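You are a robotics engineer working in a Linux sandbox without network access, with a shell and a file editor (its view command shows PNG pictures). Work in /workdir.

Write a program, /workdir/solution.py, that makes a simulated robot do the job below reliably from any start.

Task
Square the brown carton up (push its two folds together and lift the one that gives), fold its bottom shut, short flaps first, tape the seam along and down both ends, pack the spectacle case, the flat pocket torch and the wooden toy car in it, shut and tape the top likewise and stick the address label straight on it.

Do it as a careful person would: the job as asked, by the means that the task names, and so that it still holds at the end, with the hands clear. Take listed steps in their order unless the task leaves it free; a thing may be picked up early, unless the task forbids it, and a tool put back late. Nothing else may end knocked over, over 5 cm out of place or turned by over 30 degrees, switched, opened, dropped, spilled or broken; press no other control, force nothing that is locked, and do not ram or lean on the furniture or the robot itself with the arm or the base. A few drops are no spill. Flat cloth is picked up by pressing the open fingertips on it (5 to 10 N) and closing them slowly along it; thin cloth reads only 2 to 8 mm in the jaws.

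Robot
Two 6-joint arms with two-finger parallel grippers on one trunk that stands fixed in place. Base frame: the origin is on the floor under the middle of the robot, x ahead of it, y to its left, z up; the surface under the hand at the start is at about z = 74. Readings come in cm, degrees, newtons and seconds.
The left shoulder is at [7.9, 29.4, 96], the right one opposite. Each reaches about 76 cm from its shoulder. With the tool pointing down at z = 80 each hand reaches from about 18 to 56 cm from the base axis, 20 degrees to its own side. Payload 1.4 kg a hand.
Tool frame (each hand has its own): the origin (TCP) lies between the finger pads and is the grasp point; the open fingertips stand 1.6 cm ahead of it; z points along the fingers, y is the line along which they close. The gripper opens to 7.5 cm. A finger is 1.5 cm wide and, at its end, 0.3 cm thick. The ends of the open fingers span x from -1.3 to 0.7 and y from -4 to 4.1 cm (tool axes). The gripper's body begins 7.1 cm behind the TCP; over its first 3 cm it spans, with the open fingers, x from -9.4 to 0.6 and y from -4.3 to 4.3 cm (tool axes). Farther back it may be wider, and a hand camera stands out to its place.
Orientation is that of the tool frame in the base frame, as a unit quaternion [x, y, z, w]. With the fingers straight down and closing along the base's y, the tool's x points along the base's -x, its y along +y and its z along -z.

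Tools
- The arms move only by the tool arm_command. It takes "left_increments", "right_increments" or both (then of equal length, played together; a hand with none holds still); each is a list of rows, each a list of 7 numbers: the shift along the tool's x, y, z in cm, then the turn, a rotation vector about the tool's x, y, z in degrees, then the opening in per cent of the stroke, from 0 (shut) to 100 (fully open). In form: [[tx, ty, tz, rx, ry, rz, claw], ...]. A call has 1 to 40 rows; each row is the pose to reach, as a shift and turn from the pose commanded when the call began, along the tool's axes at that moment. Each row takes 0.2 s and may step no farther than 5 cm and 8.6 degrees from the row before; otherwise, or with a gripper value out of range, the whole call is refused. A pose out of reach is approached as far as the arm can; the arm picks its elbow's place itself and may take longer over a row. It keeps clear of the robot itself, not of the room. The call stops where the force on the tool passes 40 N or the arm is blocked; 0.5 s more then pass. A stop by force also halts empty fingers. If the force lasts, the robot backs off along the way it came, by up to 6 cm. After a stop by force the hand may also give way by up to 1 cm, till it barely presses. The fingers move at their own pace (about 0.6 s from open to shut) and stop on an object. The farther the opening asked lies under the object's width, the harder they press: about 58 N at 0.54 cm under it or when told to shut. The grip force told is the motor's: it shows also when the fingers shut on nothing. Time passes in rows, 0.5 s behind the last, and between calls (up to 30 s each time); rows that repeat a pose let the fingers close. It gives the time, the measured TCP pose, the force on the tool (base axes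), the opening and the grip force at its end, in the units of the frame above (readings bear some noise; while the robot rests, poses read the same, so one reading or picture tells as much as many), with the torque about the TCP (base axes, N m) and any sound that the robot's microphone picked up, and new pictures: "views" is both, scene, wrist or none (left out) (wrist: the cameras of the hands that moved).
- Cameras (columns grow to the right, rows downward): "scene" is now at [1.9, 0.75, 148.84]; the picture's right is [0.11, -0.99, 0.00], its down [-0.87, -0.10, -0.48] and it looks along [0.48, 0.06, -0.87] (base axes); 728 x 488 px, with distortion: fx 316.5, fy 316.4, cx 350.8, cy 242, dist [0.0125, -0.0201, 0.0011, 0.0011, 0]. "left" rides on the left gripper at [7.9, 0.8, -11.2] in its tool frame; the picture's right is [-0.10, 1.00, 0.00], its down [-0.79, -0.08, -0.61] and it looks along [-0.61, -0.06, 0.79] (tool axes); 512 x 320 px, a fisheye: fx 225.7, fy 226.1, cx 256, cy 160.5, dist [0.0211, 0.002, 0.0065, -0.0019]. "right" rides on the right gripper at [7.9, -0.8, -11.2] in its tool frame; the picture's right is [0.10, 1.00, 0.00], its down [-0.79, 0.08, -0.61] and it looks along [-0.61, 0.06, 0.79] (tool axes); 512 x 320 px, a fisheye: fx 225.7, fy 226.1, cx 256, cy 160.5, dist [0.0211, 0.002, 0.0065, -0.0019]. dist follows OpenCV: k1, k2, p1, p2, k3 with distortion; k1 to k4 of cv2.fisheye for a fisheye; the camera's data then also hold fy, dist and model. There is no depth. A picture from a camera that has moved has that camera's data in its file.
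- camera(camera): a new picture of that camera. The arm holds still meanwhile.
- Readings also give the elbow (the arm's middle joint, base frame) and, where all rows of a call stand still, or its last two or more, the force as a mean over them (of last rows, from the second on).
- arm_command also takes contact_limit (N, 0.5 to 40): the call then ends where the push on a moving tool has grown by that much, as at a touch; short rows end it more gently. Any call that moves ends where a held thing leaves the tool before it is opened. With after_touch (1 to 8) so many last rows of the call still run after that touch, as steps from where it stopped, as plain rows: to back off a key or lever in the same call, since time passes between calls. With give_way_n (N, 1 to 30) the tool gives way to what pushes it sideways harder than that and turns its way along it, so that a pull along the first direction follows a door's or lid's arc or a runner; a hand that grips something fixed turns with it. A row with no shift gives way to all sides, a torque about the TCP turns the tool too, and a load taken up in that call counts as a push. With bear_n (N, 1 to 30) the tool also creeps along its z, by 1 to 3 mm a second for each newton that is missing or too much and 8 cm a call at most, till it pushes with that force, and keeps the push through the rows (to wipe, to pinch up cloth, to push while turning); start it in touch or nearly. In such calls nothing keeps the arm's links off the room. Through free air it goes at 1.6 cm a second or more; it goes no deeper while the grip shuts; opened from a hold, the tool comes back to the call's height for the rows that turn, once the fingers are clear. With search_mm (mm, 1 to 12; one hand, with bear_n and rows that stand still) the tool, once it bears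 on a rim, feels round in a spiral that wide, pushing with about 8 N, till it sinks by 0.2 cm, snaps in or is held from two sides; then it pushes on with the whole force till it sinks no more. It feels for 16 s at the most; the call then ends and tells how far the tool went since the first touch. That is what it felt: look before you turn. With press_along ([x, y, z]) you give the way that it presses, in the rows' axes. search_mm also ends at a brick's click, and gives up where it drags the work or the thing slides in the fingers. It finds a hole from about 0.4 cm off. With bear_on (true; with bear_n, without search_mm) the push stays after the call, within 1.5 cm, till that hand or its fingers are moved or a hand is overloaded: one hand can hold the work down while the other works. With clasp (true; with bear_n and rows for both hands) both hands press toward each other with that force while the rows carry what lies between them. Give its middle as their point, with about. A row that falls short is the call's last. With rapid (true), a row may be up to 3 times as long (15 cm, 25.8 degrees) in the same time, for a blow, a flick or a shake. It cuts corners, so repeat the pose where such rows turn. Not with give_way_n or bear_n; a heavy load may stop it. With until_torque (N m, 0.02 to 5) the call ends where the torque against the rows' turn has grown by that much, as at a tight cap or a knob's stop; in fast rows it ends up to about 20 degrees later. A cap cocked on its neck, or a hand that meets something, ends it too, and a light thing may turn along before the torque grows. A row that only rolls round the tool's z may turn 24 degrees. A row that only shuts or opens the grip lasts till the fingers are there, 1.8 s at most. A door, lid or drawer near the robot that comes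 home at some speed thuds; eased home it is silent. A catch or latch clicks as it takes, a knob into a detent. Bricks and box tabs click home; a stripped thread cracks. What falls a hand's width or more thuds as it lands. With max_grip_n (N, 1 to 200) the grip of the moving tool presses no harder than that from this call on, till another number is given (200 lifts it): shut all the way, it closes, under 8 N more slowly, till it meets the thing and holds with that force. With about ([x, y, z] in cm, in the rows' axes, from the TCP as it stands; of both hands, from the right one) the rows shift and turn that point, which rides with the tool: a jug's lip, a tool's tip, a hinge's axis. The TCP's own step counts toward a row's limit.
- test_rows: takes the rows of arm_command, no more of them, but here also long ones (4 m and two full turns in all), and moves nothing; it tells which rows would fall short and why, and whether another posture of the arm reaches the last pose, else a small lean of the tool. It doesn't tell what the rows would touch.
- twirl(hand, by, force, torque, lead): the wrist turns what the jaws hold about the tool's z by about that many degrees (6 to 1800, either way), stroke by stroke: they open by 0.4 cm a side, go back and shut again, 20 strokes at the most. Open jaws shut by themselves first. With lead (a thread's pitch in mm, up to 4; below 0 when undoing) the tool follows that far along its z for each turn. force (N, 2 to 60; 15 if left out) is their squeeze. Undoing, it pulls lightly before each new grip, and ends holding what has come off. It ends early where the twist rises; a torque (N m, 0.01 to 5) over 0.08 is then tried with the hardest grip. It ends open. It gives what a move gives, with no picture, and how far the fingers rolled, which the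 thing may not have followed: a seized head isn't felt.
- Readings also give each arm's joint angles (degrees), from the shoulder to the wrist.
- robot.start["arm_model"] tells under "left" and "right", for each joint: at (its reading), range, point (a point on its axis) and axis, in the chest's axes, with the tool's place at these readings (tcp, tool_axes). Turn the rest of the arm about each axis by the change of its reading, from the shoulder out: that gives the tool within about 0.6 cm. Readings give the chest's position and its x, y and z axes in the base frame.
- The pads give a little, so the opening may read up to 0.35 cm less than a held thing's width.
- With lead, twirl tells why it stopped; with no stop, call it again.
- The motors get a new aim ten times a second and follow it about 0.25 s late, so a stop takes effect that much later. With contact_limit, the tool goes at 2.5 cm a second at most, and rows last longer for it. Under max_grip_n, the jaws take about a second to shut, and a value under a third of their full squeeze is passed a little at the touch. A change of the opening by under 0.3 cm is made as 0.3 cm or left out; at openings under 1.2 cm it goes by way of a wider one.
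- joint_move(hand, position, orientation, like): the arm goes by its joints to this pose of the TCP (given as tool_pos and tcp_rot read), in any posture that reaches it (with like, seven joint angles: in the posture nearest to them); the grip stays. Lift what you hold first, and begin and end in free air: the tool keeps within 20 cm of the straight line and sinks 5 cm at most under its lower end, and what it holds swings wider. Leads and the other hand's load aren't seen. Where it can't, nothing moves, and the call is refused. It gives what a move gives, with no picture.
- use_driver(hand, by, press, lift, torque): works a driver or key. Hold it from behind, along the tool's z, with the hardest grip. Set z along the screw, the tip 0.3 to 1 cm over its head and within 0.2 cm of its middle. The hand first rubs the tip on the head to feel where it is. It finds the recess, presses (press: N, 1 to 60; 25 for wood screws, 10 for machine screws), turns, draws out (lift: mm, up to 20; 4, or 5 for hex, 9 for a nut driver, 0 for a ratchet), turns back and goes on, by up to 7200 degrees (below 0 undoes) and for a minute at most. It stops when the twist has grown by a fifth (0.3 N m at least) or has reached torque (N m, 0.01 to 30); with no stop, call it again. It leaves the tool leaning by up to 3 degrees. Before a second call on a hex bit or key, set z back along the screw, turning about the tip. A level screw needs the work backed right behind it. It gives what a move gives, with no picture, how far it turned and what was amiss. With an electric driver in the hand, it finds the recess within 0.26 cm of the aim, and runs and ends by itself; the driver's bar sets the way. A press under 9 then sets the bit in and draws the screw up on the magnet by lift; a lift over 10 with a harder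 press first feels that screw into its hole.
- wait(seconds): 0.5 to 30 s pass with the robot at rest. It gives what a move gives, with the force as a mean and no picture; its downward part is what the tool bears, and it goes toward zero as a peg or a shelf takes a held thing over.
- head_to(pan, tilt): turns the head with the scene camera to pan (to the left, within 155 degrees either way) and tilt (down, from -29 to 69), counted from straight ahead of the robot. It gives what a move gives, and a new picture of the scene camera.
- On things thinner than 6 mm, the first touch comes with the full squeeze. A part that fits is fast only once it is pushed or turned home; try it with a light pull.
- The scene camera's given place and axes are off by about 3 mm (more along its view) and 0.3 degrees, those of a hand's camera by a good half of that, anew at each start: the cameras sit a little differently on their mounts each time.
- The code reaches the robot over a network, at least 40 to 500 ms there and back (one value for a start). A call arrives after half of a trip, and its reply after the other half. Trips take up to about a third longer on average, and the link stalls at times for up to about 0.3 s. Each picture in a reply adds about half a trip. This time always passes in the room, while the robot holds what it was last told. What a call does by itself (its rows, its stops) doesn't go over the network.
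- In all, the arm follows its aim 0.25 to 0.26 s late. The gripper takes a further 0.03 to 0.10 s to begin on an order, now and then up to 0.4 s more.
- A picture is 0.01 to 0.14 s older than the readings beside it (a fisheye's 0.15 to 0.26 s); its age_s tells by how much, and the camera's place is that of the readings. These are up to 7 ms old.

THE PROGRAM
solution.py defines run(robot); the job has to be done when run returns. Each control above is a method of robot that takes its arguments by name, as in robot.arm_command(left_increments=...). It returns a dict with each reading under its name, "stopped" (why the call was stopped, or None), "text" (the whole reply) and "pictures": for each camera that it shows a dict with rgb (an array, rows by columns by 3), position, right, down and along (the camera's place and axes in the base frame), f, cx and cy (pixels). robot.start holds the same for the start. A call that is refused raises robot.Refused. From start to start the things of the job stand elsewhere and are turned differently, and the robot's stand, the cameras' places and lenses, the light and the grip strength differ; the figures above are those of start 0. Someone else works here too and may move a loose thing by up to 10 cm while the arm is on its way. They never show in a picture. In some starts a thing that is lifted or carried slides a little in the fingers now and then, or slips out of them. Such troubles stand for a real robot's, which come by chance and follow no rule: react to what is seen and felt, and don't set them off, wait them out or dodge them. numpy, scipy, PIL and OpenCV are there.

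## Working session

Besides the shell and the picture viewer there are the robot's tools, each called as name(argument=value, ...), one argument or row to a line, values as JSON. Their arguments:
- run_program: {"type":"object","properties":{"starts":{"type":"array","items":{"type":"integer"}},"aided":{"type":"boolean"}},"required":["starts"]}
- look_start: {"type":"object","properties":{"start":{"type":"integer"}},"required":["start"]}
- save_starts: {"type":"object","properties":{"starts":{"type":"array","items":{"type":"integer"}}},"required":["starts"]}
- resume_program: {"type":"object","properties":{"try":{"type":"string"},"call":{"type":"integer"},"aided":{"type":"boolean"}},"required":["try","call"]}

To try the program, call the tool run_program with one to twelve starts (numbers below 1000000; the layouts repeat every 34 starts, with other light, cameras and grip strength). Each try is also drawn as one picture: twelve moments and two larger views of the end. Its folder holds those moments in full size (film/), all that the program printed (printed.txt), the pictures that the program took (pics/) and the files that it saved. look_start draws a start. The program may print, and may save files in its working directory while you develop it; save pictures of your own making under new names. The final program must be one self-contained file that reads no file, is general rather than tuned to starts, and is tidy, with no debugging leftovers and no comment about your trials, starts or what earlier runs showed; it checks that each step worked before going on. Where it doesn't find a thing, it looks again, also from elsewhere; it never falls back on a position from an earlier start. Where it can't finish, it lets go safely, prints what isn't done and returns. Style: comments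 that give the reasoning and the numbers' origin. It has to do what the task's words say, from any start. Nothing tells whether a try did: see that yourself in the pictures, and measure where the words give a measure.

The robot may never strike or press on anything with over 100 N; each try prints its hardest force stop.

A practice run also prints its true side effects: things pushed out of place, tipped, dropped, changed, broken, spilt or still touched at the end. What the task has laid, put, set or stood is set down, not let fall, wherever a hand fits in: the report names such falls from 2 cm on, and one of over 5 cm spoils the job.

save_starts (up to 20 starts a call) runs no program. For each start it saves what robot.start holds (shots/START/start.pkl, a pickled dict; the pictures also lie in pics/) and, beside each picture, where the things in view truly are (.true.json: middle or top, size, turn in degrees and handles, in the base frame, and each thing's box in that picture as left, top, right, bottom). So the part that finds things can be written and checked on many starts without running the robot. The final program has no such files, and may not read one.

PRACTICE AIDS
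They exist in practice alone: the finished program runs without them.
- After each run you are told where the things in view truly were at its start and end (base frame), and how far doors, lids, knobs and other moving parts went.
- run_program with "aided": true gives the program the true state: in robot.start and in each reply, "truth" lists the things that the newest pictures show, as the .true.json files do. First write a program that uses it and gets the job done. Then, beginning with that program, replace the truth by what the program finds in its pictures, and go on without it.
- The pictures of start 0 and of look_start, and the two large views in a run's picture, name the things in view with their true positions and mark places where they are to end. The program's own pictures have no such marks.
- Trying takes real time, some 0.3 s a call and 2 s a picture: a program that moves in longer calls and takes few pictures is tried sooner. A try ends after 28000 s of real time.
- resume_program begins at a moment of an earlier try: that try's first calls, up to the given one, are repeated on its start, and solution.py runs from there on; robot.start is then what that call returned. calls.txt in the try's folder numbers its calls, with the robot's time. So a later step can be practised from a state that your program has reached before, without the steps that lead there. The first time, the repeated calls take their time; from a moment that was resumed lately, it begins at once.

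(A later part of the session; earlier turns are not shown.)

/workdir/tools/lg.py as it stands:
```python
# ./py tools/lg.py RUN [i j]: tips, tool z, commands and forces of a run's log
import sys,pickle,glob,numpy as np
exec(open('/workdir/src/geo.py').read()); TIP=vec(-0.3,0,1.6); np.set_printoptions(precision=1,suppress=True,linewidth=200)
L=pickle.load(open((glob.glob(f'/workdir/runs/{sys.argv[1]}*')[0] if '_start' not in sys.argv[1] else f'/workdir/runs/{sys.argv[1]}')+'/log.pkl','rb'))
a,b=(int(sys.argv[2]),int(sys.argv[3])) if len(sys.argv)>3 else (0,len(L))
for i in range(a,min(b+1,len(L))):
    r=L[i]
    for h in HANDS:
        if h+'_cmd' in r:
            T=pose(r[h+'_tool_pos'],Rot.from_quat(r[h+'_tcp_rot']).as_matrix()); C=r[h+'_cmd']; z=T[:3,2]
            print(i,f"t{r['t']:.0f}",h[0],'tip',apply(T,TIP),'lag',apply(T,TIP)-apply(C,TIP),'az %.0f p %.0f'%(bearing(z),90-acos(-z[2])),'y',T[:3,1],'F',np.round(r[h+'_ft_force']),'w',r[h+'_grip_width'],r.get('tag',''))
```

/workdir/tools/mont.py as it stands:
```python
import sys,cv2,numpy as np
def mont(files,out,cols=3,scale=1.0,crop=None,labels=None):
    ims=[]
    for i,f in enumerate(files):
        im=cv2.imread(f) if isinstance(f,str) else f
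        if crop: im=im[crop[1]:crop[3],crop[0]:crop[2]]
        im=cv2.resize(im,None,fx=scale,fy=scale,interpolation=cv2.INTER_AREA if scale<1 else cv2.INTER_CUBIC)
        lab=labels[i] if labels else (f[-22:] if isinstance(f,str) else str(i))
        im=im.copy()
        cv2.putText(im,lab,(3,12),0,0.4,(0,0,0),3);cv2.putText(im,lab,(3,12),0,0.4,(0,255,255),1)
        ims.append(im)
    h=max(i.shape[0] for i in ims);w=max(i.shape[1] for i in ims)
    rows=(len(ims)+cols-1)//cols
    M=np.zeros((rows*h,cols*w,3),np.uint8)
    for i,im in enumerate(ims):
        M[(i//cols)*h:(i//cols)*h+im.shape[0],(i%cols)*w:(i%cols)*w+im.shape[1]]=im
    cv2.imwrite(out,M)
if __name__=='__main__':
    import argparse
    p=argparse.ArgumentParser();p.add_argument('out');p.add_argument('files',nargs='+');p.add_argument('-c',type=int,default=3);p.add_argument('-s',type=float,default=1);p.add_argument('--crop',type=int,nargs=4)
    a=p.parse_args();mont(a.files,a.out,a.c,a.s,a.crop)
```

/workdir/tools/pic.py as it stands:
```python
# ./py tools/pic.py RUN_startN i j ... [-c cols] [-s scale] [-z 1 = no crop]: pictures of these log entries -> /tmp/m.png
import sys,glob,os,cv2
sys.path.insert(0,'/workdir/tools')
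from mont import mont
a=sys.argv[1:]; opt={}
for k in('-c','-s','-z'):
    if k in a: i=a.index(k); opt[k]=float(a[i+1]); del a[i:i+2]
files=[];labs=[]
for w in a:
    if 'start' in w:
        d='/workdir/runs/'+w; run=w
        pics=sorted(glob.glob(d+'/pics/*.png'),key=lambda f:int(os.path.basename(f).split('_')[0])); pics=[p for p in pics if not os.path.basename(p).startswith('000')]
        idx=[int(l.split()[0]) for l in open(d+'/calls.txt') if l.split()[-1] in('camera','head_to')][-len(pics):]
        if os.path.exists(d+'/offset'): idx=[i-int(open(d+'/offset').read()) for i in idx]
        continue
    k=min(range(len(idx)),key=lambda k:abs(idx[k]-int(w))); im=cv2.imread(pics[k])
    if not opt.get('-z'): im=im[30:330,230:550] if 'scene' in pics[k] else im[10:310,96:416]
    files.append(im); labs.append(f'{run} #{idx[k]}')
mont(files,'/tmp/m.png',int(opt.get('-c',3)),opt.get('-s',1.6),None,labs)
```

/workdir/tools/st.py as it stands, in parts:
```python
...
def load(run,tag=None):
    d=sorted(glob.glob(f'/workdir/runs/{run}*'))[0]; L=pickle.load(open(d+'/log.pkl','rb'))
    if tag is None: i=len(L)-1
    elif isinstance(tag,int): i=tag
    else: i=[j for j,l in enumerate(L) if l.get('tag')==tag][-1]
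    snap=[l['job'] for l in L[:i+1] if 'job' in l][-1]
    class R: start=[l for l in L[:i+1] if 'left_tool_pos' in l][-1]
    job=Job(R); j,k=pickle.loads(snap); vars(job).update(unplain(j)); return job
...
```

```bash
cd /workdir; sed -n 95,235p src/steps5.py; sed -n 1,206p src/steps1.py
```

```text
def lay_over(job):
    """Lifts the carton between the hands till it has swung round, and lays it on its far wall."""
    shift = choose_lying_place(job)
    make_room(job)
    carton = job.carton
    try:
        carried = carry_clasped(job, feasible(clasp_plan(job, shift), "clasp the carton").way, CLASP)
    except Stopped:
        carried = True
        for hand in HANDS:
            job.back_off(hand)
    if carried:
        job.blocks["carton"] += laid_over(carton, shift).hull()
        see_which(job, carton.moved(shift), laid_over(carton, shift), laid_over(carton, shift, 180))
    job.reserve()


def turn_over(job):
    """A quarter turn between the hands, and another one by a flap."""
    for _ in range(6):
        if job.carton.upper is None:
            lay_over(job)
    if job.carton.upper is None:
        raise Failed("the carton did not swing over")
    if job.carton.axis[2] < 0.5:
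        lay_ready(job)
    stand_up(job)
    if job.pinching("left"):
        steer(job, "left", tilt=TIPPED)
    else:
        to_bench(job, 3, 7)
    spread_long_flaps(job)


# ---------------------------------------------------------------- packing
def in_carton(carton, along, across, height, tilt=0.0):
    """The hand pointing down into the carton with its camera toward the left end and its finger ends at that height over
    the bottom. It is 20.2 cm long, so it fits no other way. A tilt takes the finger ends toward the far wall."""
    p = carton.middle + along * carton.seam + across * carton.across + (height - HEIGHT / 2) * Z
    return tip_at(p, rot(carton.seam, tilt) @ frame(-Z, x=-carton.seam))


def packing_way(carton, across, height, tilt, ease):
    """The hand goes in with room on the fingers' side. Then it shifts till they touch the flap there, which leaves all
    the spare 1.8 cm to the camera, whatever the errors. With the camera in, it shifts back, or the wrist's motor would
    land on that flap. Over the carton it leans as far as the arm's reach asks."""
    rim, low = HEIGHT + FLAP, max(height + 1, 5)
    return [in_carton(carton, -0.5, 0, rim + 3.5, ease), in_carton(carton, -0.5, 0, rim - 4, ease / 3),
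            in_carton(carton, -0.5, 0, rim - 8.5), in_carton(carton, 2.0, 0, rim - 8.5),
            in_carton(carton, 1.6, across, rim - 9, tilt), in_carton(carton, 1.4, across, low, tilt),
            in_carton(carton, 0.2, across, low, tilt), in_carton(carton, 0.2, across, height + 1, tilt)]


# Where each thing goes: how far from the middle toward the far wall, on how high a bed, and the hand's tilt. The hand is
# too long to reach the carton's ends, so there are two lanes only and the torch lies on the case. The wrist's motor
# stands out toward the far flap, so that lane is nearer to the middle.
PACKING = {"spectacle case": (-3.6, 0, -5), "wooden toy car": (3.1, 0, 13), "flat pocket torch": (-3.4, 3.4, -2)}


def shows_inside(job, name):
    sight = job.look("right")
    mouth = prism(job.carton.T, oblong(LENGTH - 2, WIDTH - 2), -3, 0)
    return np.count_nonzero(sight.mask(GOODS[name][0]) & (sight.draw([mouth]) > 0)) > 150


def within_reach(job, name, spare, least, place):
    """Whether the right hand can take a good there from straight above, as it has to for packing, with the least room
    given, and also so many spare centimetres farther out. Near full stretch, the arm sags and swings."""
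    return any(score > least and solve("right", shifted(place @ grip, HOVER * Z + spare * outward("right", place)))[1] > 0
               for score, _, grip in good_grips(job, name, place, "right", upright=True))


def at_hand(job, name, least=0):
    return within_reach(job, name, 1.5, least, job.places[name])


def passing_on(job, name):
    """What a good's new spot has to be like, if the right hand cannot pack it from the old one."""
    return partial(within_reach, job, name, 2.5, 0.33), 0.15


def lies_inside(job, name):
    """Looks for a good that has been let go. The head sees it in the carton as if it lay on the table there."""
    if name not in job.places:
        job.search(name)
    if job.carton.hull()[0].distance(job.places[name][:3, 3] + Z) < 0:
        job.remove(name)
    return name not in job.places


@again_if_missed
@again_if_lost
def pack_good(job, name):
    def grip(place):
        if not within_reach(job, name, 0, -1.8, place):
            raise Missed("cannot reach the " + name)
        return "right", good_grips(job, name, place, "right", upright=True)[0].way

    if lies_inside(job, name):
        return job.packed.add(name)
    # A good comes to lie a centimetre off its spot, so less room has to do once it has been moved.
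    for least in (0, -1, -1.4):
        if not at_hand(job, name, least):
            move_good(job, name, *passing_on(job, name))
    job.park("left")
    take_good(job, name, grip)
    across, bed, tilt = PACKING[name]
    for _ in range(4):
        plan = feasible(job.choose("right", lambda ease: packing_way(job.carton, across, bed + 1.3, tilt, ease), [range(0, 31, 6)],
                                   cost=lambda ease: 0.04 * ease, enough=2.0, opening=job.width("right"), skip=["carton"]),
                        "reach into the carton")
        job.travel("right", plan.way[0], 0.75)
        if still_there(job):
            break
    job.settle({"right": plan.way[0]}, turn=True)
    job.move("right", *[job.ahead("right", T) for T in plan.way[1:3]], step=1.5, turn=4)
    job.move("right", *[job.ahead("right", T) for T in plan.way[3:]], step=1.2, turn=4)
    job.feel(["right"], -Z, farthest=2.2)
    let_go(job, "right", job.width("right") + (1.0 if name != "wooden toy car" else 1.4), 0)
    out = in_carton(job.carton, 0.8, across, 9, tilt), in_carton(job.carton, 1.2, 0, 11), *plan.way[1::-1]
    job.move("right", *out, step=1.5, turn=4)
    if not shows_inside(job, name):
        raise Missed("the %s does not show in the carton" % name)
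    job.packed.add(name)


def pack(job):
    """The car may go in at any time, so it goes first if it lies at hand or where the others have to be passed on."""
    case, car, torch = PACKING
    for name in (case, torch, car):
        for blocking in (car, torch):
            if name not in job.places or at_hand(job, name) or moving_plan(job, name, *passing_on(job, name)).score > -1.5:
                break
            if blocking == car and car in job.places:
                pack_good(job, car)
            elif blocking == torch != name:
                move_good(job, torch, lambda place: place[1, 3] > 22)
        if name not in job.packed:
            pack_good(job, name)


# ---------------------------------------------------------------- keeping track
# Both arms turned out to the sides, and head poses (pan, tilt). From the first, the whole table shows.
PARKED = {hand: chain(hand, vec(yaw, -5, 5, 80, 0, 0))[0] for hand, yaw in zip(HANDS, (82, -82))}
HEAD_POSES = [(-12, 58), (20, 55), (-40, 55), (-12, 40)]
OPEN = 7.5
LOOSE = [*GOODS, "tape gun"]


class Job(Arms):
    """The arms, and what is known about the things on the table."""

    def __init__(self, robot):
        super().__init__(robot)
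        self.places, self.colours, self.head = {}, {}, None
        self.held, self.packed = {}, set()  # by hand: a loose thing, the grip on it and where it was taken
        self.outline = self.carton = self.bench = self.gun_home = None
        self.label_grip, self.label_laid = None, False
        self.reserved = np.zeros((0, 4))  # balls round what the coming moves will sweep over

    def put(self, name, T):
        self.places[name], self.blocks[name] = T, KINDS[name].blocks(T)
        if name == "carton":
            self.walls = []

    def remove(self, name):
        self.places.pop(name, None)
        self.blocks.pop(name, None)

    def put_carton(self, carton):
        self.remove("carton")
        self.carton, self.blocks["carton"], self.walls = carton, carton.hull(), carton.blocks()

    def reserve(self, spheres=np.zeros((0, 4))):
        self.reserved = spheres[spheres[:, 2] - spheres[:, 3] < TABLE + 8]

    def others(self, *names):
        return [block for name, blocks in self.blocks.items() if name not in names for block in blocks]

    def inside_edge(self, points):
        """How far the points all are within the table's edge."""
        return min(cv2.pointPolygonTest(self.outline, (float(p[0]), float(p[1])), True) for p in points)

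    def pinching(self, hand):
        return CARD / 3 < self.width(hand) < 1

    def back_off(self, hand):
        """Draws a hand back along its fingers till it is clear of the carton, and away from the arm's limits."""
        for _ in range(4):
            T = self.at(hand)
            out = outward(hand, T)
            goals = [shifted(turned(drawn_back(T, 5.5), cross(Z, out), tilt, apply(T, -4 * Z)), up * Z - inward * out)
                     for tilt in (0, 12, -12) for inward in (0, 1.5, 3) for up in (1.5, 0)]
            with contextlib.suppress(Stopped):
                self.move(hand, T, max(goals, key=lambda goal: min(5, solve(hand, goal)[1])), step=1.2)
            if room(self.body(hand), self.blocks.get("carton", ())) > 0:
                return

    def park(self, *hands):
        for hand in hands:
            if differ(self.aim[hand], self.at(hand), 2, 8):
                # The hand still bears on something.
                self.move(hand, shifted(self.at(hand), 5 * Z))
            if gap(self.aim[hand], PARKED[hand])[0] > 1:
                self.travel(hand, PARKED[hand])

    def look(self, camera="scene", head=HEAD_POSES[0]):
        if camera == "scene" and head != self.head:
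            reply, self.head = self.call("head_to", pan=head[0], tilt=head[1]), head
        else:
            reply = self.call("camera", camera=camera)
        pic = reply["pictures"][camera]
        colour = table_colour(pic["rgb"])
        if colour is not None:
            self.colours[camera] = colour
        if not self.colours:
            raise Failed("cannot see the table")
        colour = self.colours.get(camera, next(iter(self.colours.values())))
        return Sight(pic, colour, self.at(camera)[:3, 3] if camera in HANDS else None)

    def find(self, name, sight):
        """Looks for a thing where no other one is known to be. Tells whether it showed."""
        known = self.places.get(name)
        if sight.fisheye:
            allowed = sight.draw([prism(known, circle(0, 0, 32), 0, 0)]) > 0
        else:
            allowed = grown(sight.draw([prism(pose(TABLE * Z), self.outline[:, 0], 0, 0)]), 3)
        solids = [solid for n, T in self.places.items() if n != name for solid in KINDS[n].solids(T)]
        if name == "tape gun" and self.walls:
            solids += self.carton.panels()
        if solids:
            allowed &= ~grown(sight.draw(solids), 3)
        T = KINDS[name].find(sight, allowed)
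        if T is not None:
            # The goods are the same from either end: keep the end that was meant.
            turn = 180 if name in GOODS and known is not None and T[:3, 0] @ known[:3, 0] < 0 else 0
            self.put(name, T @ pose(0 * Z, rot(Z, turn)))
        return T is not None

    def gone(self, name, sight):
        """Whether the table shows where a thing lay."""
        outline = sight.draw(KINDS[name].solids(self.places[name])) > 0
        return (outline & sight.mask("table")).sum() > 0.4 * outline.sum()

    def review(self, sight):
        """Finds again the things that have been moved. True if none has."""
        moved = [name for name in LOOSE if name in self.places and self.gone(name, sight)]
        for name in moved:
            self.find(name, sight)
        return not moved

    def search(self, *names):
        """Looks for things with the head, from pose to pose and with the free arms out of the way.

        What is hidden where it was last seen is taken to be there still; a hand looks for itself before it takes it.
        """
        self.park(*[hand for hand in HANDS if hand not in self.held])
        for head in HEAD_POSES:
            sight = self.look(head=head)
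            if self.outline is None:
                self.outline = sight.table()
            names = [name for name in names if not self.find(name, sight)]
            if not names:
                return
        sight = self.look()
        names = [name for name in names if name not in LOOSE or name not in self.places or self.gone(name, sight)]
        if names:
            raise Failed("cannot find the " + ", ".join(names))

    def printed(self, sight):
        """The leaflet's pixels. Its drawings have the card's colour."""
        return grown(sight.draw(KINDS["leaflet"].solids(self.places["leaflet"])), 2)

    def fit_carton(self, sight, guess, around, shear=0, tilt=0):
        """Fits the carton's place on the table, and its shear and its tilt about the seam within so many degrees.
        None if it doesn't fit."""
        def model(*values):
            x, y, yaw, more, tipped = np.eye(5)[:, free] @ values
            carton = guess.but(T=turned(guess.T, guess.seam, tipped, guess.middle), shear=guess.shear + more)
            return carton.moved(vec(x, y, 0), yaw).resting()

        hidden = sight.behind(np.vstack([self.body(hand) for hand in HANDS]), 0.7) & ~sight.mask("table")
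        # The goods and the label show amid the card.
        card = sight.mask("card", "tape")
        hidden |= sight.mask("red", "blue", "lime") | binary_fill_holes(card)
        if self.label_grip or self.label_laid:
            hidden |= grown(sight.mask("grey") & (sight.light > 0.1), 2) & ~sight.mask("table")
        score = np.where(card, ~self.printed(sight), -1.0 * ~hidden)
        free = np.flatnonzero([1, 1, 1, shear, tilt])
        shifts = np.linspace(-around, around, 2 * int(around / 2.5) + 1)
        starts = itertools.product(shifts, shifts, [0], np.unique(np.linspace(-shear, shear, 5)), np.unique([-tilt, 0]))
        found, share, against = sight.fit(score, lambda *p: model(*p).panels(), np.array(list(starts))[:, free],
                                          vec(2, 2, 8, 10, 5)[free])
        drawn = sight.draw(model(*found).panels())
        known = [solid for name, T in self.places.items() for solid in KINDS[name].solids(T)]
        beside = (sight.mask("card") & grown(drawn, 20) & ~grown(drawn | sight.draw(known), 2)).sum() / drawn.sum()
        bare = sight.mask("table")[drawn > 0].mean()
        if TRACE > 1: print("      fit %.2f %.2f %.3f %.3f" % (share, against, beside, bare))
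        # Deep shade inside is not of the card's colour either, so a snug outline will also do.
        fits = against < 0.08 and beside < 0.06 or against < 0.25 and beside + bare < 0.06
        return model(*found) if share > 0.25 and fits else None

    def see_carton(self, guess, shear=0, tilt=0):
        """Looks for the carton near the guess and then up to 10 cm from it, each time from three head poses."""
        for around, head in itertools.product((1.5, 10), HEAD_POSES[:3]):
            sight = self.look(head=head)
            self.review(sight)
            carton = self.fit_carton(sight, guess, around, shear, tilt)
            if carton:
                self.put_carton(carton)
                return carton
        return None


def footing(job, place, overhang):
    """How well the carton stands there: away from the feeder and the leaflet, and not farther over the table's edge."""
    body = Block(place @ pose(10 * Z), (LENGTH + 0.7, WIDTH + 0.7, 20))
    free = room(body.balls(), job.blocks["label"] + job.blocks["leaflet"])
    return min(free, 6) + 2 * min(job.inside_edge(corners(body)) + overhang, 0)


def choose_bench(job):
    """Where the carton is to stand for folding and packing.

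    By the joints' ranges, both hands can pinch its flaps if its seam heads -57 degrees through (46, -23). Nearer to the
    robot, the seam has to be farther right and more across, or the left hand would meet the robot's stand.
    """
    def place(nearer, aside, turn):
        return lying(46 - nearer, -23 - 0.13 * nearer * abs(nearer) + aside, -57 - 0.8 * nearer - 0.17 * nearer ** 2 + turn)

    def worth(nearer, aside, turn):
        return footing(job, place(nearer, aside, turn), -1) - 0.25 * abs(nearer) - 0.3 * abs(aside) - 0.2 * abs(turn)

    return place(*max(itertools.product(range(-3, 7), (-4, -2, 0, 2, 4), (-5, 0, 5)), key=lambda choice: worth(*choice)))


def taping_place(job):
    """Around (42.5, -19.5) and with a heading of -48 degrees, the gun reaches both ends and the arms pass each other."""
    return max((lying(42.5 + x, -19.5 + y, -48) for x in (-2, 0, 1.5, 3) for y in (-3, 0, 2)),
               key=lambda T: footing(job, T, 2) - 0.5 * math.dist(T[:2, 3], (42.5, -19.5)))


def bench_room(job):
    """The part of the table that the carton takes up at the bench, with room for shearing it and for the tape gun."""
    return Block(job.bench @ pose(-1.5 * X), (41, 23, 40))
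```

```bash
cd /workdir; ./py tools/lg.py 092_start218 628 668 | cut -c1-140; ./py tools/pic.py 092_start218 642 649 654 666 -c 2 -s 1
```

```text
628 t1314 r tip [ 43.2 -35.8  88.3] lag [-0.2 -0.4  0.2] az 75 p 68 y [0.8 0.5 0.3] F [ 0. -1. -1.] w 0.26 
630 t1315 r tip [ 43.4 -35.2  88.2] lag [-0.4 -0.6  0.1] az 76 p 68 y [0.8 0.5 0.3] F [-4. -0.  1.] w 0.26 
631 t1321 l tip [ 54.1  -9.4 100.7] lag [ 0.2 -0.  -0. ] az -56 p 0 y [ 0.8  0.5 -0.3] F [ 1. -1.  1.] w 5.47 
632 t1322 l tip [ 52.5 -10.4  95. ] lag [0.1 0.  0. ] az -56 p 0 y [ 0.8  0.5 -0.3] F [1. 0. 1.] w 5.47 
634 t1324 l tip [ 51.3 -11.1  90.8] lag [-0.   0.1  0.1] az -56 p 0 y [ 0.8  0.5 -0.3] F [ 0. -1.  0.] w 5.47 
635 t1326 l tip [ 51.6 -10.8  90.6] lag [ 0.4  0.4 -0.1] az -56 p 0 y [ 0.8  0.5 -0.3] F [2. 2. 0.] w 0.29 
636 t1329 r tip [ 42.4 -36.   87.3] lag [-0.3 -0.7 -0.2] az 57 p 51 y [0.7 0.4 0.6] F [ 2. -3.  1.] w 0.26 
637 t1331 r tip [ 43.1 -35.4  88. ] lag [-0.6 -0.8 -0.1] az 77 p 68 y [0.8 0.5 0.3] F [-2. -2. -1.] w 0.26 
638 t1332 r tip [ 43.4 -35.2  88.2] lag [-0.4 -0.6  0.1] az 76 p 68 y [0.8 0.5 0.3] F [-2.  0. -0.] w 3.46 
639 t1333 r tip [ 42.5 -36.1  93.3] lag [ 0.1 -0.6 -0.1] az 76 p 68 y [0.8 0.5 0.3] F [-2.  1. -2.] w 3.46 spread_near_flap
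641 t1334 l tip [ 51.9 -10.4  90.6] lag [ 0.2  0.3 -0.1] az -56 p 0 y [ 0.8  0.5 -0.3] F [ 0. -1.  0.] w 0.25 
643 t1346 r tip [ 46.3 -28.1  95.4] lag [-0.2 -0.5  0. ] az -43 p 53 y [-0.8 -0.5 -0.2] F [2. 0. 0.] w 0.0 
644 t1349 r tip [ 47.4 -29.1  84.1] lag [ 0.8 -0.5  1.1] az -44 p 54 y [-0.8 -0.6 -0.2] F [-1. -0.  4.] w 0.0 hold_short_flaps
645 t1352 l tip [ 46.6 -14.1  90.7] lag [-0.3 -0.3  0.1] az -58 p -0 y [0.7 0.5 0.5] F [-2.  0.  3.] w 0.25 
646 t1354 r tip [ 46.5 -28.   95.3] lag [ 0.1 -0.4 -0.1] az -43 p 53 y [-0.8 -0.5 -0.2] F [-0. -1. -0.] w 0.0 
647 t1361 r tip [  9.2 -54.8 102.4] lag [-0.3 -0.4  0.1] az -84 p 80 y [ 1.   0.1 -0. ] F [-0. -0.  1.] w 0.0 
648 t1364 l tip [ 44.8 -15.5  90.3] lag [ 0.2 -0.1  2.5] az -56 p -5 y [0.3 0.3 0.9] F [0. 1. 8.] w 0.59 
650 t1377 l tip [ 46.7 -14.1  91.2] lag [ 0.  -0.1  0.9] az -57 p -2 y [0.7 0.5 0.6] F [ 2. -2. -3.] w 0.27 
651 t1377 l tip [ 46.7 -14.   91.4] lag [0.  0.1 0.1] az -56 p -2 y [0.7 0.5 0.6] F [ 1. -1. -1.] w 0.27 
652 t1379 l tip [ 46.7 -13.9  91.3] lag [0.  0.1 0.1] az -56 p -2 y [0.7 0.5 0.6] F [ 1.  0. -0.] w 4.55 
653 t1381 l tip [ 42.3 -10.4  93.4] lag [0.1 0.1 0.1] az -57 p 9 y [0.7 0.4 0.6] F [-0.  0. -1.] w 4.55 
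655 t1389 l tip [  9.5  54.3 102.3] lag [ 0.1 -0.1 -0.1] az 81 p 80 y [-1.   0.1 -0. ] F [ 0. -1. -1.] w 4.55 
657 t1395 r tip [ 47.9 -12.1  95.6] lag [-0.2 -0.5  0. ] az 100 p 54 y [1.  0.2 0. ] F [-3. -0. -2.] w 0.0 
658 t1395 r tip [ 48.  -12.1  94.3] lag [-0.1 -0.6  0.2] az 99 p 54 y [1.  0.2 0. ] F [0. 0. 1.] w 0.0 
660 t1398 r tip [ 48.4 -11.6  91.6] lag [3.2 1.9 4.4] az 88 p 43 y [1.  0.1 0.2] F [ 8.  2. 20.] w 0.0 
661 t1399 r tip [ 48.5 -11.5  91.5] lag [3.3 2.  4.8] az 88 p 42 y [1.  0.1 0.2] F [ 9.  3. 23.] w 0.0 
662 t1400 r tip [ 48.7 -11.4  91.5] lag [3.4 2.  5.1] az 88 p 41 y [1.  0.1 0.2] F [ 9.  3. 23.] w 0.0 
663 t1401 r tip [ 48.6 -11.3  91.3] lag [3.4 2.1 5.3] az 88 p 41 y [1.  0.1 0.2] F [ 8.  2. 25.] w 0.0 
664 t1402 r tip [ 48.6 -11.3  91.1] lag [3.3 2.2 5.5] az 88 p 40 y [1.  0.1 0.2] F [ 8.  1. 27.] w 0.0 
665 t1402 r tip [ 48.6 -11.2  91.1] lag [3.3 2.2 5.9] az 88 p 39 y [1.  0.1 0.2] F [ 8. -1. 29.] w 0.0 
667 t1415 r tip [ 48.1 -11.9  94.2] lag [-0.  -0.4  0.1] az 100 p 54 y [ 1.   0.2 -0. ] F [ 1.  0. -0.] w 0.0 
```

View /tmp/m.png

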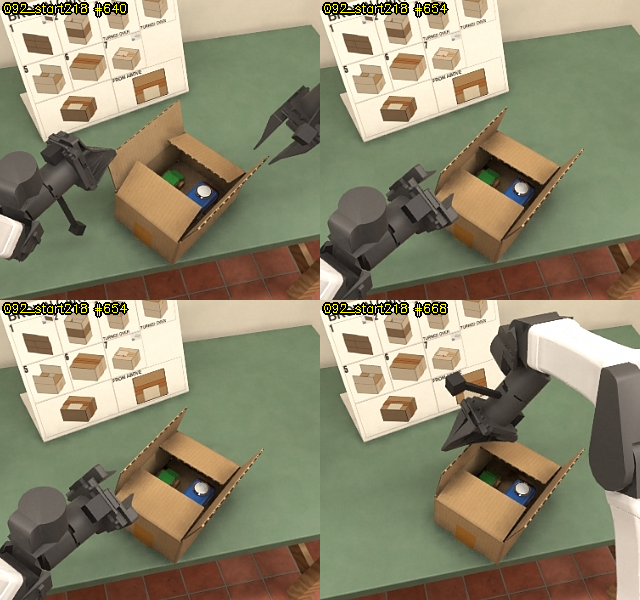

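```bash
cd /workdir; cat > /tmp/q3.py <<'E'
import glob,pickle,numpy as np
rows=[]
for d in sorted(glob.glob('/workdir/runs/08[1-6]*_start*')+glob.glob('/workdir/runs/092*_start*')):
    try: L=pickle.load(open(d+'/log.pkl','rb'))
    except: continue
    for i,l in enumerate(L):
        if l.get('tag')=='hold_short_flaps':
            js=[j for j in range(i+1,min(i+8,len(L))) if 'left_cmd' in L[j]]
            if len(js)<2: continue
            j=js[1]; top=L[j]['left_tool_pos'][2]<92
            def flaps(j):
                t={x['name'].replace('brown carton ',''):x for x in L[j].get('truth') or []}
                e='top' if top else 'bottom'
                return [round(t[f'{k} {e} flap']['now']) if f'{k} {e} flap' in t else None for k in('left','right','front' if top else 'back')]
            lag=np.array(L[j]['left_tool_pos'])-L[j]['left_cmd'][:3,3]
            rows.append((d.split('/')[-1],j,'top' if top else 'bot',L[j]['left_grip_width'],float(round(np.linalg.norm(L[j]['left_ft_force']),1)),float(round(lag[2],1)),flaps(js[0]),flaps(j+1),flaps(j+6)))
print(len(rows))
for key in (3,4,5):
    rows.sort(key=lambda r:-r[key]); print(key,np.percentile([r[key] for r in rows],[10,50,90]))
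    for r in rows[:7]: print(r)
print(sorted(r[7][2] for r in rows if r[7][2] is not None))
E
./py /tmp/q3.py
```

```text
109
3 [0.25 0.27 0.28]
('086_start150', 530, 'top', 0.81, 11.1, 2.7, [89, 91, 21], [88, 86, 49], [None, None, None])
('086_start150', 159, 'bot', 0.75, 8.4, 2.6, [96, 89, 23], [84, 89, 46], [None, None, None])
('085_start150', 32, 'bot', 0.74, 10.4, 2.5, [98, 93, 22], [84, 89, 46], [None, None, None])
('092_start218', 155, 'bot', 0.74, 8.8, 2.8, [93, 91, 23], [85, 89, 49], [78, 87, 21])
('083_start116', 176, 'bot', 0.64, 6.8, 2.3, [94, 88, 23], [78, 88, 25], [87, 89, 63])
('092_start218', 648, 'top', 0.59, 7.6, 2.3, [86, 87, 22], [86, 85, 33], [77, 75, 11])
('084_start150', 145, 'bot', 0.57, 7.9, 2.0, [98, 92, 21], [78, 88, 24], [86, 89, 57])
4 [2.2  3.7  6.82]
('086_start144', 195, 'bot', 0.3, 12.0, 3.0, [105, 114, 30], [87, 92, 66], [None, None, None])
('086_start150', 530, 'top', 0.81, 11.1, 2.7, [89, 91, 21], [88, 86, 49], [None, None, None])
('085_start150', 32, 'bot', 0.74, 10.4, 2.5, [98, 93, 22], [84, 89, 46], [None, None, None])
('092_start218', 155, 'bot', 0.74, 8.8, 2.8, [93, 91, 23], [85, 89, 49], [78, 87, 21])
('086_start150', 159, 'bot', 0.75, 8.4, 2.6, [96, 89, 23], [84, 89, 46], [None, None, None])
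('092_start226', 626, 'top', 0.27, 8.2, 2.1, [93, 96, 28], [88, 88, 66], [86, 86, 35])
('081_start56', 1112, 'top', 0.26, 8.1, 1.9, [94, 99, 28], [89, 87, 63], [89, 88, 75])
5 [0.2 1.1 2.1]
('086_start144', 195, 'bot', 0.3, 12.0, 3.0, [105, 114, 30], [87, 92, 66], [None, None, None])
('092_start218', 155, 'bot', 0.74, 8.8, 2.8, [93, 91, 23], [85, 89, 49], [78, 87, 21])
('086_start150', 530, 'top', 0.81, 11.1, 2.7, [89, 91, 21], [88, 86, 49], [None, None, None])
('086_start150', 159, 'bot', 0.75, 8.4, 2.6, [96, 89, 23], [84, 89, 46], [None, None, None])
('085_start150', 32, 'bot', 0.74, 10.4, 2.5, [98, 93, 22], [84, 89, 46], [None, None, None])
('084_start144', 217, 'bot', 0.27, 6.4, 2.5, [108, 116, 30], [87, 89, 62], [87, 89, 64])
('092_start218', 648, 'top', 0.59, 7.6, 2.3, [86, 87, 22], [86, 85, 33], [77, 75, 11])
[-10, 24, 25, 33, 46, 46, 49, 49, 57, 57, 58, 58, 58, 58, 59, 59, 59, 59, 59, 59, 59, 59, 59, 59, 60, 60, 60, 60, 60, 60, 60, 61, 61, 61, 61, 61, 61, 61, 62, 62, 62, 62, 62, 62, 62, 62, 62, 62, 62, 62, 62, 62, 62, 62, 62, 62, 62, 62, 63, 63, 63, 63, 63, 63, 63, 63, 63, 63, 63, 63, 63, 63, 63, 63, 63, 63, 63, 63, 64, 64, 64, 64, 64, 64, 64, 64, 64, 64, 64, 64, 64, 65, 65, 65, 65, 65, 65, 66, 66, 66, 66, 67, 67, 67, 67, 67, 68, 68, 68]
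```

```bash
cd /workdir; grep -h "ironed" runs/08[1-6]*/printed.txt runs/092*/printed.txt | sed 's/.*) //' | awk '{print $1}' | sort -n | uniq -c | tr '\n' ' '; echo; grep "ironed" runs/08[1-6]*/printed.txt runs/092*/printed.txt | awk -F') ' '$2+0>1.6' | cut -c1-100; sed -n 1,130p src/arms.py
```

```text
      1 -1.0       1 -0.9       3 -0.7       1 -0.6       2 -0.5       9 -0.4       5 -0.3       4 -0.2      13 -0.1       7 -0.0       2 0.0       7 0.1       1 0.2       6 0.3       4 0.4       3 0.5       3 0.6       1 0.8       1 0.9       1 5.3 
runs/092_start218/printed.txt:   ironed (-3, 60) 5.3 [ 8. -1. 29.]


# ---------------------------------------------------------------- moving
class Failed(Exception):
    """A step did not work and the job cannot go on."""


class Stopped(Failed):
    """A move ended early, for the hand met something."""


class Slipped(Stopped):
    """A move ended early, for the hand lost what it held."""


class Missed(Failed):
    """A thing was not where the hand went for it."""


def differ(A, B, shift, turn):
    """Whether two poses are more than so many centimetres or degrees apart."""
    return max(np.divide(gap(A, B), (shift, turn))) > 1


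def other(hand):
    return HANDS[hand == "left"]


def tip_at(p, R):
    """The tool pose that has the finger ends at p."""
    return pose(p - R @ TIP, R)


def pointing(p, pitch, azimuth, roll=0):
    """Finger ends at p, pointing down by pitch. With no roll the jaws are level and the camera is below."""
    z = heading(azimuth) * cos(pitch) - Z * sin(pitch)
    return tip_at(p, frame(z, y=heading(azimuth + 90)) @ rot(Z, roll))


def drawn_back(T, by):
    return T @ pose([0, 0, -by])


def outward(hand, T):
    """The level way from an arm's shoulder to a pose."""
    return unit((T[:3, 3] - BASE[hand]) * vec(1, 1, 0))


def steps(A, B, step, turn):
    d, a = gap(A, B)
    return max(1, int(np.ceil(max(d / step, a / turn) - 1e-6)))


Plan = namedtuple("Plan", "score choice way")


def strictly(free):
    """A lack of room counts fourfold where the robot itself would stop short."""
    return min(free, 4 * free)


def feasible(plan, what, least=-3.0):
    """The balls round the hand are generous, so a plan may cut into them a little."""
    if plan.score < least:
        raise Failed("found no way to " + what)
    return plan


class Arms:
    """Turns poses in the base frame into rows, and keeps track of what was commanded."""

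    def __init__(self, robot):
        self.robot, self.heard = robot, []
        self.note(robot.start)
        self.aim = {h: self.at(h) for h in HANDS}
        self.opening = {h: self.width(h) for h in HANDS}
        self.load = {h: np.zeros((0, 4)) for h in HANDS}  # balls round a held thing, in the tool frame
        self.blocks, self.walls = {}, []  # what stands in the room, by name, and the carton's own walls and flaps
        self.missed = []  # poses in which the jaws have just failed to get hold
        self.random = np.random.default_rng(0)

    def note(self, reply):
        if "left_tool_pos" in reply:
            self.now = reply
        self.heard += reply.get("text", "").partition("heard:")[2].split("\n")[0].replace(",", " ").split()
        return reply

    def call(self, name, **args):
        try:
            return self.note(getattr(self.robot, name)(**args))
        except self.robot.Refused as refusal:
            raise Failed("the robot refused a call: %s" % refusal) from refusal

    def at(self, hand):
        return pose(self.now[hand + "_tool_pos"], Rot.from_quat(self.now[hand + "_tcp_rot"]).as_matrix())

    def tip(self, hand):
        return apply(self.at(hand), TIP)

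    def lag(self, hand):
        return self.tip(hand) - apply(self.aim[hand], TIP)

    def width(self, hand):
        return self.now[hand + "_grip_width"]

    def force(self, hand):
        return vec(*self.now[hand + "_ft_force"])

    def play(self, paths, **options):
        """One row for each pose."""
        count = max(map(len, paths.values()))
        paths = {h: p + p[-1:] * (count - len(p)) for h, p in paths.items()}
        for i in range(0, count, 40):
            for h, path in paths.items():
                moves = [inv(self.aim[h]) @ T for T in path[i:i + 40]]
                claw = float(np.clip(self.opening[h] / 0.075, 0, 100))
                options[h + "_increments"] = [[*M[:3, 3].tolist(), *rotvec(M[:3, :3]).tolist(), claw] for M in moves]
            reply = self.call("arm_command", **options)
            for h, path in paths.items():
                short = reply["stopped"] or h + " hand out of reach" in reply["text"]
                self.aim[h] = self.at(h) if short else path[i:i + 40][-1]
            slipped = "left the tool" in str(reply["stopped"])
            if slipped and all(self.opening[h] > 2 for h in paths):
                # Jaws that are not shut have only brushed something.
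                row = i + int(re.search(r"row (\d+)", reply["stopped"])[1]) - 1
                return self.glide(**{h: path[row:] for h, path in paths.items()})
            if reply["stopped"]:
                raise (Slipped if slipped else Stopped)("a move was %s" % reply["stopped"])

    def glide(self, left=(), right=(), step=2.5, turn=7, hold=0, **options):
```

```bash
cd /workdir; cat > /tmp/q4.py <<'E'
import glob,pickle,numpy as np
for d in sorted(glob.glob('/workdir/runs/0[6-9]*_start*')):
    try: L=pickle.load(open(d+'/log.pkl','rb'))
    except: continue
    last={}
    for i,l in enumerate(L):
        if l.get('stopped'):
            for h in('left','right'):
                if h+'_cmd' not in l and h in last and h+'_tool_pos' in l:
                    p=next(L[k] for k in range(i-1,-1,-1) if h+'_tool_pos' in L[k])
                    lag=np.array(p[h+'_tool_pos'])-last[h][:3,3]
                    n=next((k for k in range(i+1,len(L)) if h+'_cmd' in L[k]),None)
                    if np.linalg.norm(lag)>1.5 and n: print(d[14:],i,h,lag.round(1),'F',p[h+'_ft_force'],l[h+'_ft_force'],'next',(np.array(L[n][h+'_tool_pos'])-L[n][h+'_cmd'][:3,3]).round(1),l['stopped'][:75])
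        for h in('left','right'):
            if h+'_cmd' in l: last[h]=l[h+'_cmd']
E
./py /tmp/q4.py | cut -c1-230 | tail -20; ./py - <<'E'
import pickle
L=pickle.load(open('/workdir/runs/092_start210/log.pkl','rb'))
for i,l in enumerate(L):
    if l.get('stopped'): print(i,l['text'][:400].replace('\n',' | '))
E
grep -n "tape gun" -B12 -A6 src/see.py src/model.py | cut -c1-170 | head -120
```

```text
078_start22 223 left [ 2.  -5.1  5.8] F [-2.2, -2.0, 17.1] [1.3, -2.8, -0.5] next [-0.1 -0.  -0.1] stopped in row 10 (left hand): the held thing left the tool; the commanded 
079_start2 252 left [ 2.1 -1.8  2.7] F [1.5, 2.0, 9.6] [-0.2, 0.2, -2.4] next [-0.   0.2 -0.6] stopped in row 10 (left hand): the held thing left the tool; the commanded 
080_start15 236 left [ 2.4 -3.7  4.7] F [0.3, 0.5, 13.0] [-1.0, 0.5, 3.2] next [ 1.  -1.2  5.1] stopped in row 40 (right hand): the held thing left the tool; the commanded
082_start90 662 left [ 4.  -0.   2.6] F [3.9, 1.5, 28.4] [0.0, 0.0, -0.7] next [-0.  -0.  -0.1] stopped in row 6 (left hand): the held thing left the tool; the commanded p
083_start111 415 left [ 4.1 -4.   5.3] F [0.7, 2.7, 19.6] [0.4, 0.8, 2.8] next [ 2.2 -3.2  3.8] stopped in row 2 (left hand): the held thing left the tool; the commanded p
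083_start124 289 left [ 3.2 -4.5  6.3] F [-1.2, 1.8, 18.1] [1.3, 0.3, 4.6] next [ 0.4 -0.9  7.5] stopped in row 8 (right hand): the held thing left the tool; the commanded 
084_start150 225 left [ 1.7 -3.9  4.1] F [-0.2, -1.5, 10.0] [-0.8, 0.1, 2.2] next [ 1.5 -2.5  3. ] stopped in row 1 (left hand): the held thing left the tool; the commanded p
084_start150 241 left [ 1.3 -2.5  2.1] F [-2.3, -1.3, 12.1] [0.5, -0.6, 1.9] next [ 1.2 -2.3  1.8] stopped in row 2 (left hand): the held thing left the tool; the commanded p
084_start150 241 right [-1.6 -0.2 -1.8] F [-0.1, 0.0, -3.9] [-0.1, -0.2, -3.3] next [-2.  -0.5 -2. ] stopped in row 2 (left hand): the held thing left the tool; the commanded p
084_start154 622 left [ 2.8 -3.9  4.8] F [-0.7, -1.0, 14.9] [-1.0, 0.7, 3.3] next [ 0.7 -1.5  5.6] stopped in row 23 (right hand): the held thing left the tool; the commanded
085_start150 118 left [ 1.8 -3.8  4.1] F [-2.5, -0.6, 12.3] [-0.4, -0.3, 1.0] next [ 1.4 -2.4  2.6] stopped in row 2 (left hand): the held thing left the tool; the commanded p
085_start150 132 left [ 2.  -2.6  3.4] F [-1.4, -0.6, 14.3] [0.1, -0.7, 2.0] next [ 1.6 -2.3  2.8] stopped in row 5 (left hand): the held thing left the tool; the commanded p
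085_start150 136 left [ 1.6 -2.3  2.8] F [-1.5, -2.3, 12.4] [0.3, 0.1, 1.6] next [ 1.6 -2.3  2.7] stopped in row 2 (left hand): the held thing left the tool; the commanded p
086_start144 375 left [ 0.9 -3.  -0.2] F [2.0, 5.8, 21.4] [-29.4, 15.8, -11.5] next [-0.5  0.1 -5.6] stopped in row 3 (left hand): the force on the tool passed its limit at 40 
092_start210 234 left [ 2.8 -3.6  4.5] F [0.6, 0.2, 15.4] [1.0, 0.5, 4.3] next [ 1.1 -0.8  5.3] stopped in row 20 (right hand): the held thing left the tool; the commanded
092_start213 466 left [ 3.1 -4.7  6.2] F [-0.2, 0.8, 19.0] [0.1, 0.7, 3.6] next [ 1.1 -1.1  7.2] stopped in row 13 (right hand): the held thing left the tool; the commanded
092_start218 249 left [ 3.2 -3.4  4.7] F [0.6, -1.1, 13.2] [-0.1, 0.3, 3.4] next [ 1.1 -1.   5.3] stopped in row 4 (right hand): the held thing left the tool; the commanded 
40 t: 85.0 | left_tool_pos: [49.04, -15.19, 76.93] | left_tcp_rot: [0.021, 0.905, -0.349, 0.241] | left_ft_force: [-4.7, 0.5, 4.1] | left_wrist_torque: [0.35, -0.3, 0.27] | left_grip_width: 0.0 | left_finger_force: 43.5 | left_joint angles: [40.4, 63.0, 0.0, 73.3, -5.4, 77.5, 43.4] | left_elbow: [25.4, 13.49, 108.01] | right_tool_pos: [46.08, -36.21, 92.15] | right_tcp_rot: [0.147, 0.955, 0.245, 0.08] | right_ft_force: [-
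234 t: 550.1 | left_tool_pos: [38.54, -14.37, 95.54] | left_tcp_rot: [0.346, 0.785, -0.225, 0.462] | left_ft_force: [1.0, 0.5, 4.3] | left_wrist_torque: [-0.07, -0.02, 0.0] | left_grip_width: 3.51 | left_finger_force: 0.5 | left_joint angles: [54.7, 23.6, 0.0, 102.1, -7.4, 94.4, 4.6] | left_elbow: [13.2, 19.81, 120.2] | right_tool_pos: [51.61, -57.58, 98.55] | right_tcp_rot: [0.675, 0.648, 0.285, 0.209] | right_ft_force: [
src/see.py-159-    if name == "wooden toy car":  # a low body between the wheels, with a cabin on it
src/see.py-160-        return [prism(T, oblong(9.2, 3.2), 1.0, 2.3), prism(T, oblong(3.4, 2.8), 2.3, height - 0.2)]
src/see.py-161-    return [prism(T, oblong(length, width, 0.7), 0.4, height - 0.4)]
src/see.py-162-
src/see.py-163-
src/see.py-164-def find_good(name, sight, allowed):
src/see.py-165-    # Closing the mask fills the highlights in, which are as pale as the table.
src/see.py-166-    own = ~grown(~grown(sight.mask(GOODS[name][0]) & allowed, 3), 3)
src/see.py-167-    seeds = sight.blobs(own, TABLE + 2, 12)
src/see.py-168-    return sight.search(own * 1.0 - (sight.mask("table") & ~own), partial(good_solids, name), seeds, range(0, 180, 15), 0.45)
src/see.py-169-
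src/see.py-170-
src/see.py:171:# The tape gun's frame has its origin in the roller, x from the handle toward the roller, y to the side
src/see.py-172-# of the roll, and z along the roller. Sizes from the pictures.
src/see.py-173-ROLLER, ROLL, ROLL_RADIUS, HANDLE_Y, GUN_HALF = 1.2, vec(-10.45, 5.75, 0), 5.3, 3.2, 2.9
src/see.py-174-GUN_WEIGHT, GUN_MIDDLE = 4.5, vec(-13, 4.5, 0)
src/see.py-175-
src/see.py-176-
src/see.py-177-def gun_solids(G):
--
src/see.py-250-    seeds = sight.blobs(own, TABLE + 3, 150)
src/see.py-251-    return sight.search(own * 1.0 - sight.mask("table"), leaflet_solids, seeds, range(-40, 41, 10), 0.1)
src/see.py-252-
src/see.py-253-
src/see.py-254-def upright_blocks(size, T):
src/see.py-255-    return [Block(T @ pose(size[2] / 2 * Z), size)]
src/see.py-256-
src/see.py-257-
src/see.py-258-# For each thing: how it is found, its outline for the cameras and its room for the arms. They are looked
src/see.py-259-# for in this order, since the later ones share colours with the earlier ones.
src/see.py-260-Kind = namedtuple("Kind", "find solids blocks")
src/see.py-261-KINDS = {"carton": Kind(find_flat_carton, flat_solids, partial(upright_blocks, (LENGTH + WIDTH, HEIGHT + 2 * FLAP, 1.2))),
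src/see.py:262:         "tape gun": Kind(find_gun, gun_solids, gun_blocks),
src/see.py-263-         **{name: Kind(partial(find_good, name), partial(good_solids, name), partial(upright_blocks, size))
src/see.py-264-            for name, (_, size) in GOODS.items()},
src/see.py-265-         "leaflet": Kind(find_leaflet, leaflet_solids, leaflet_blocks),
src/see.py-266-         "label": Kind(find_label, label_solids, feeder_blocks)}
```

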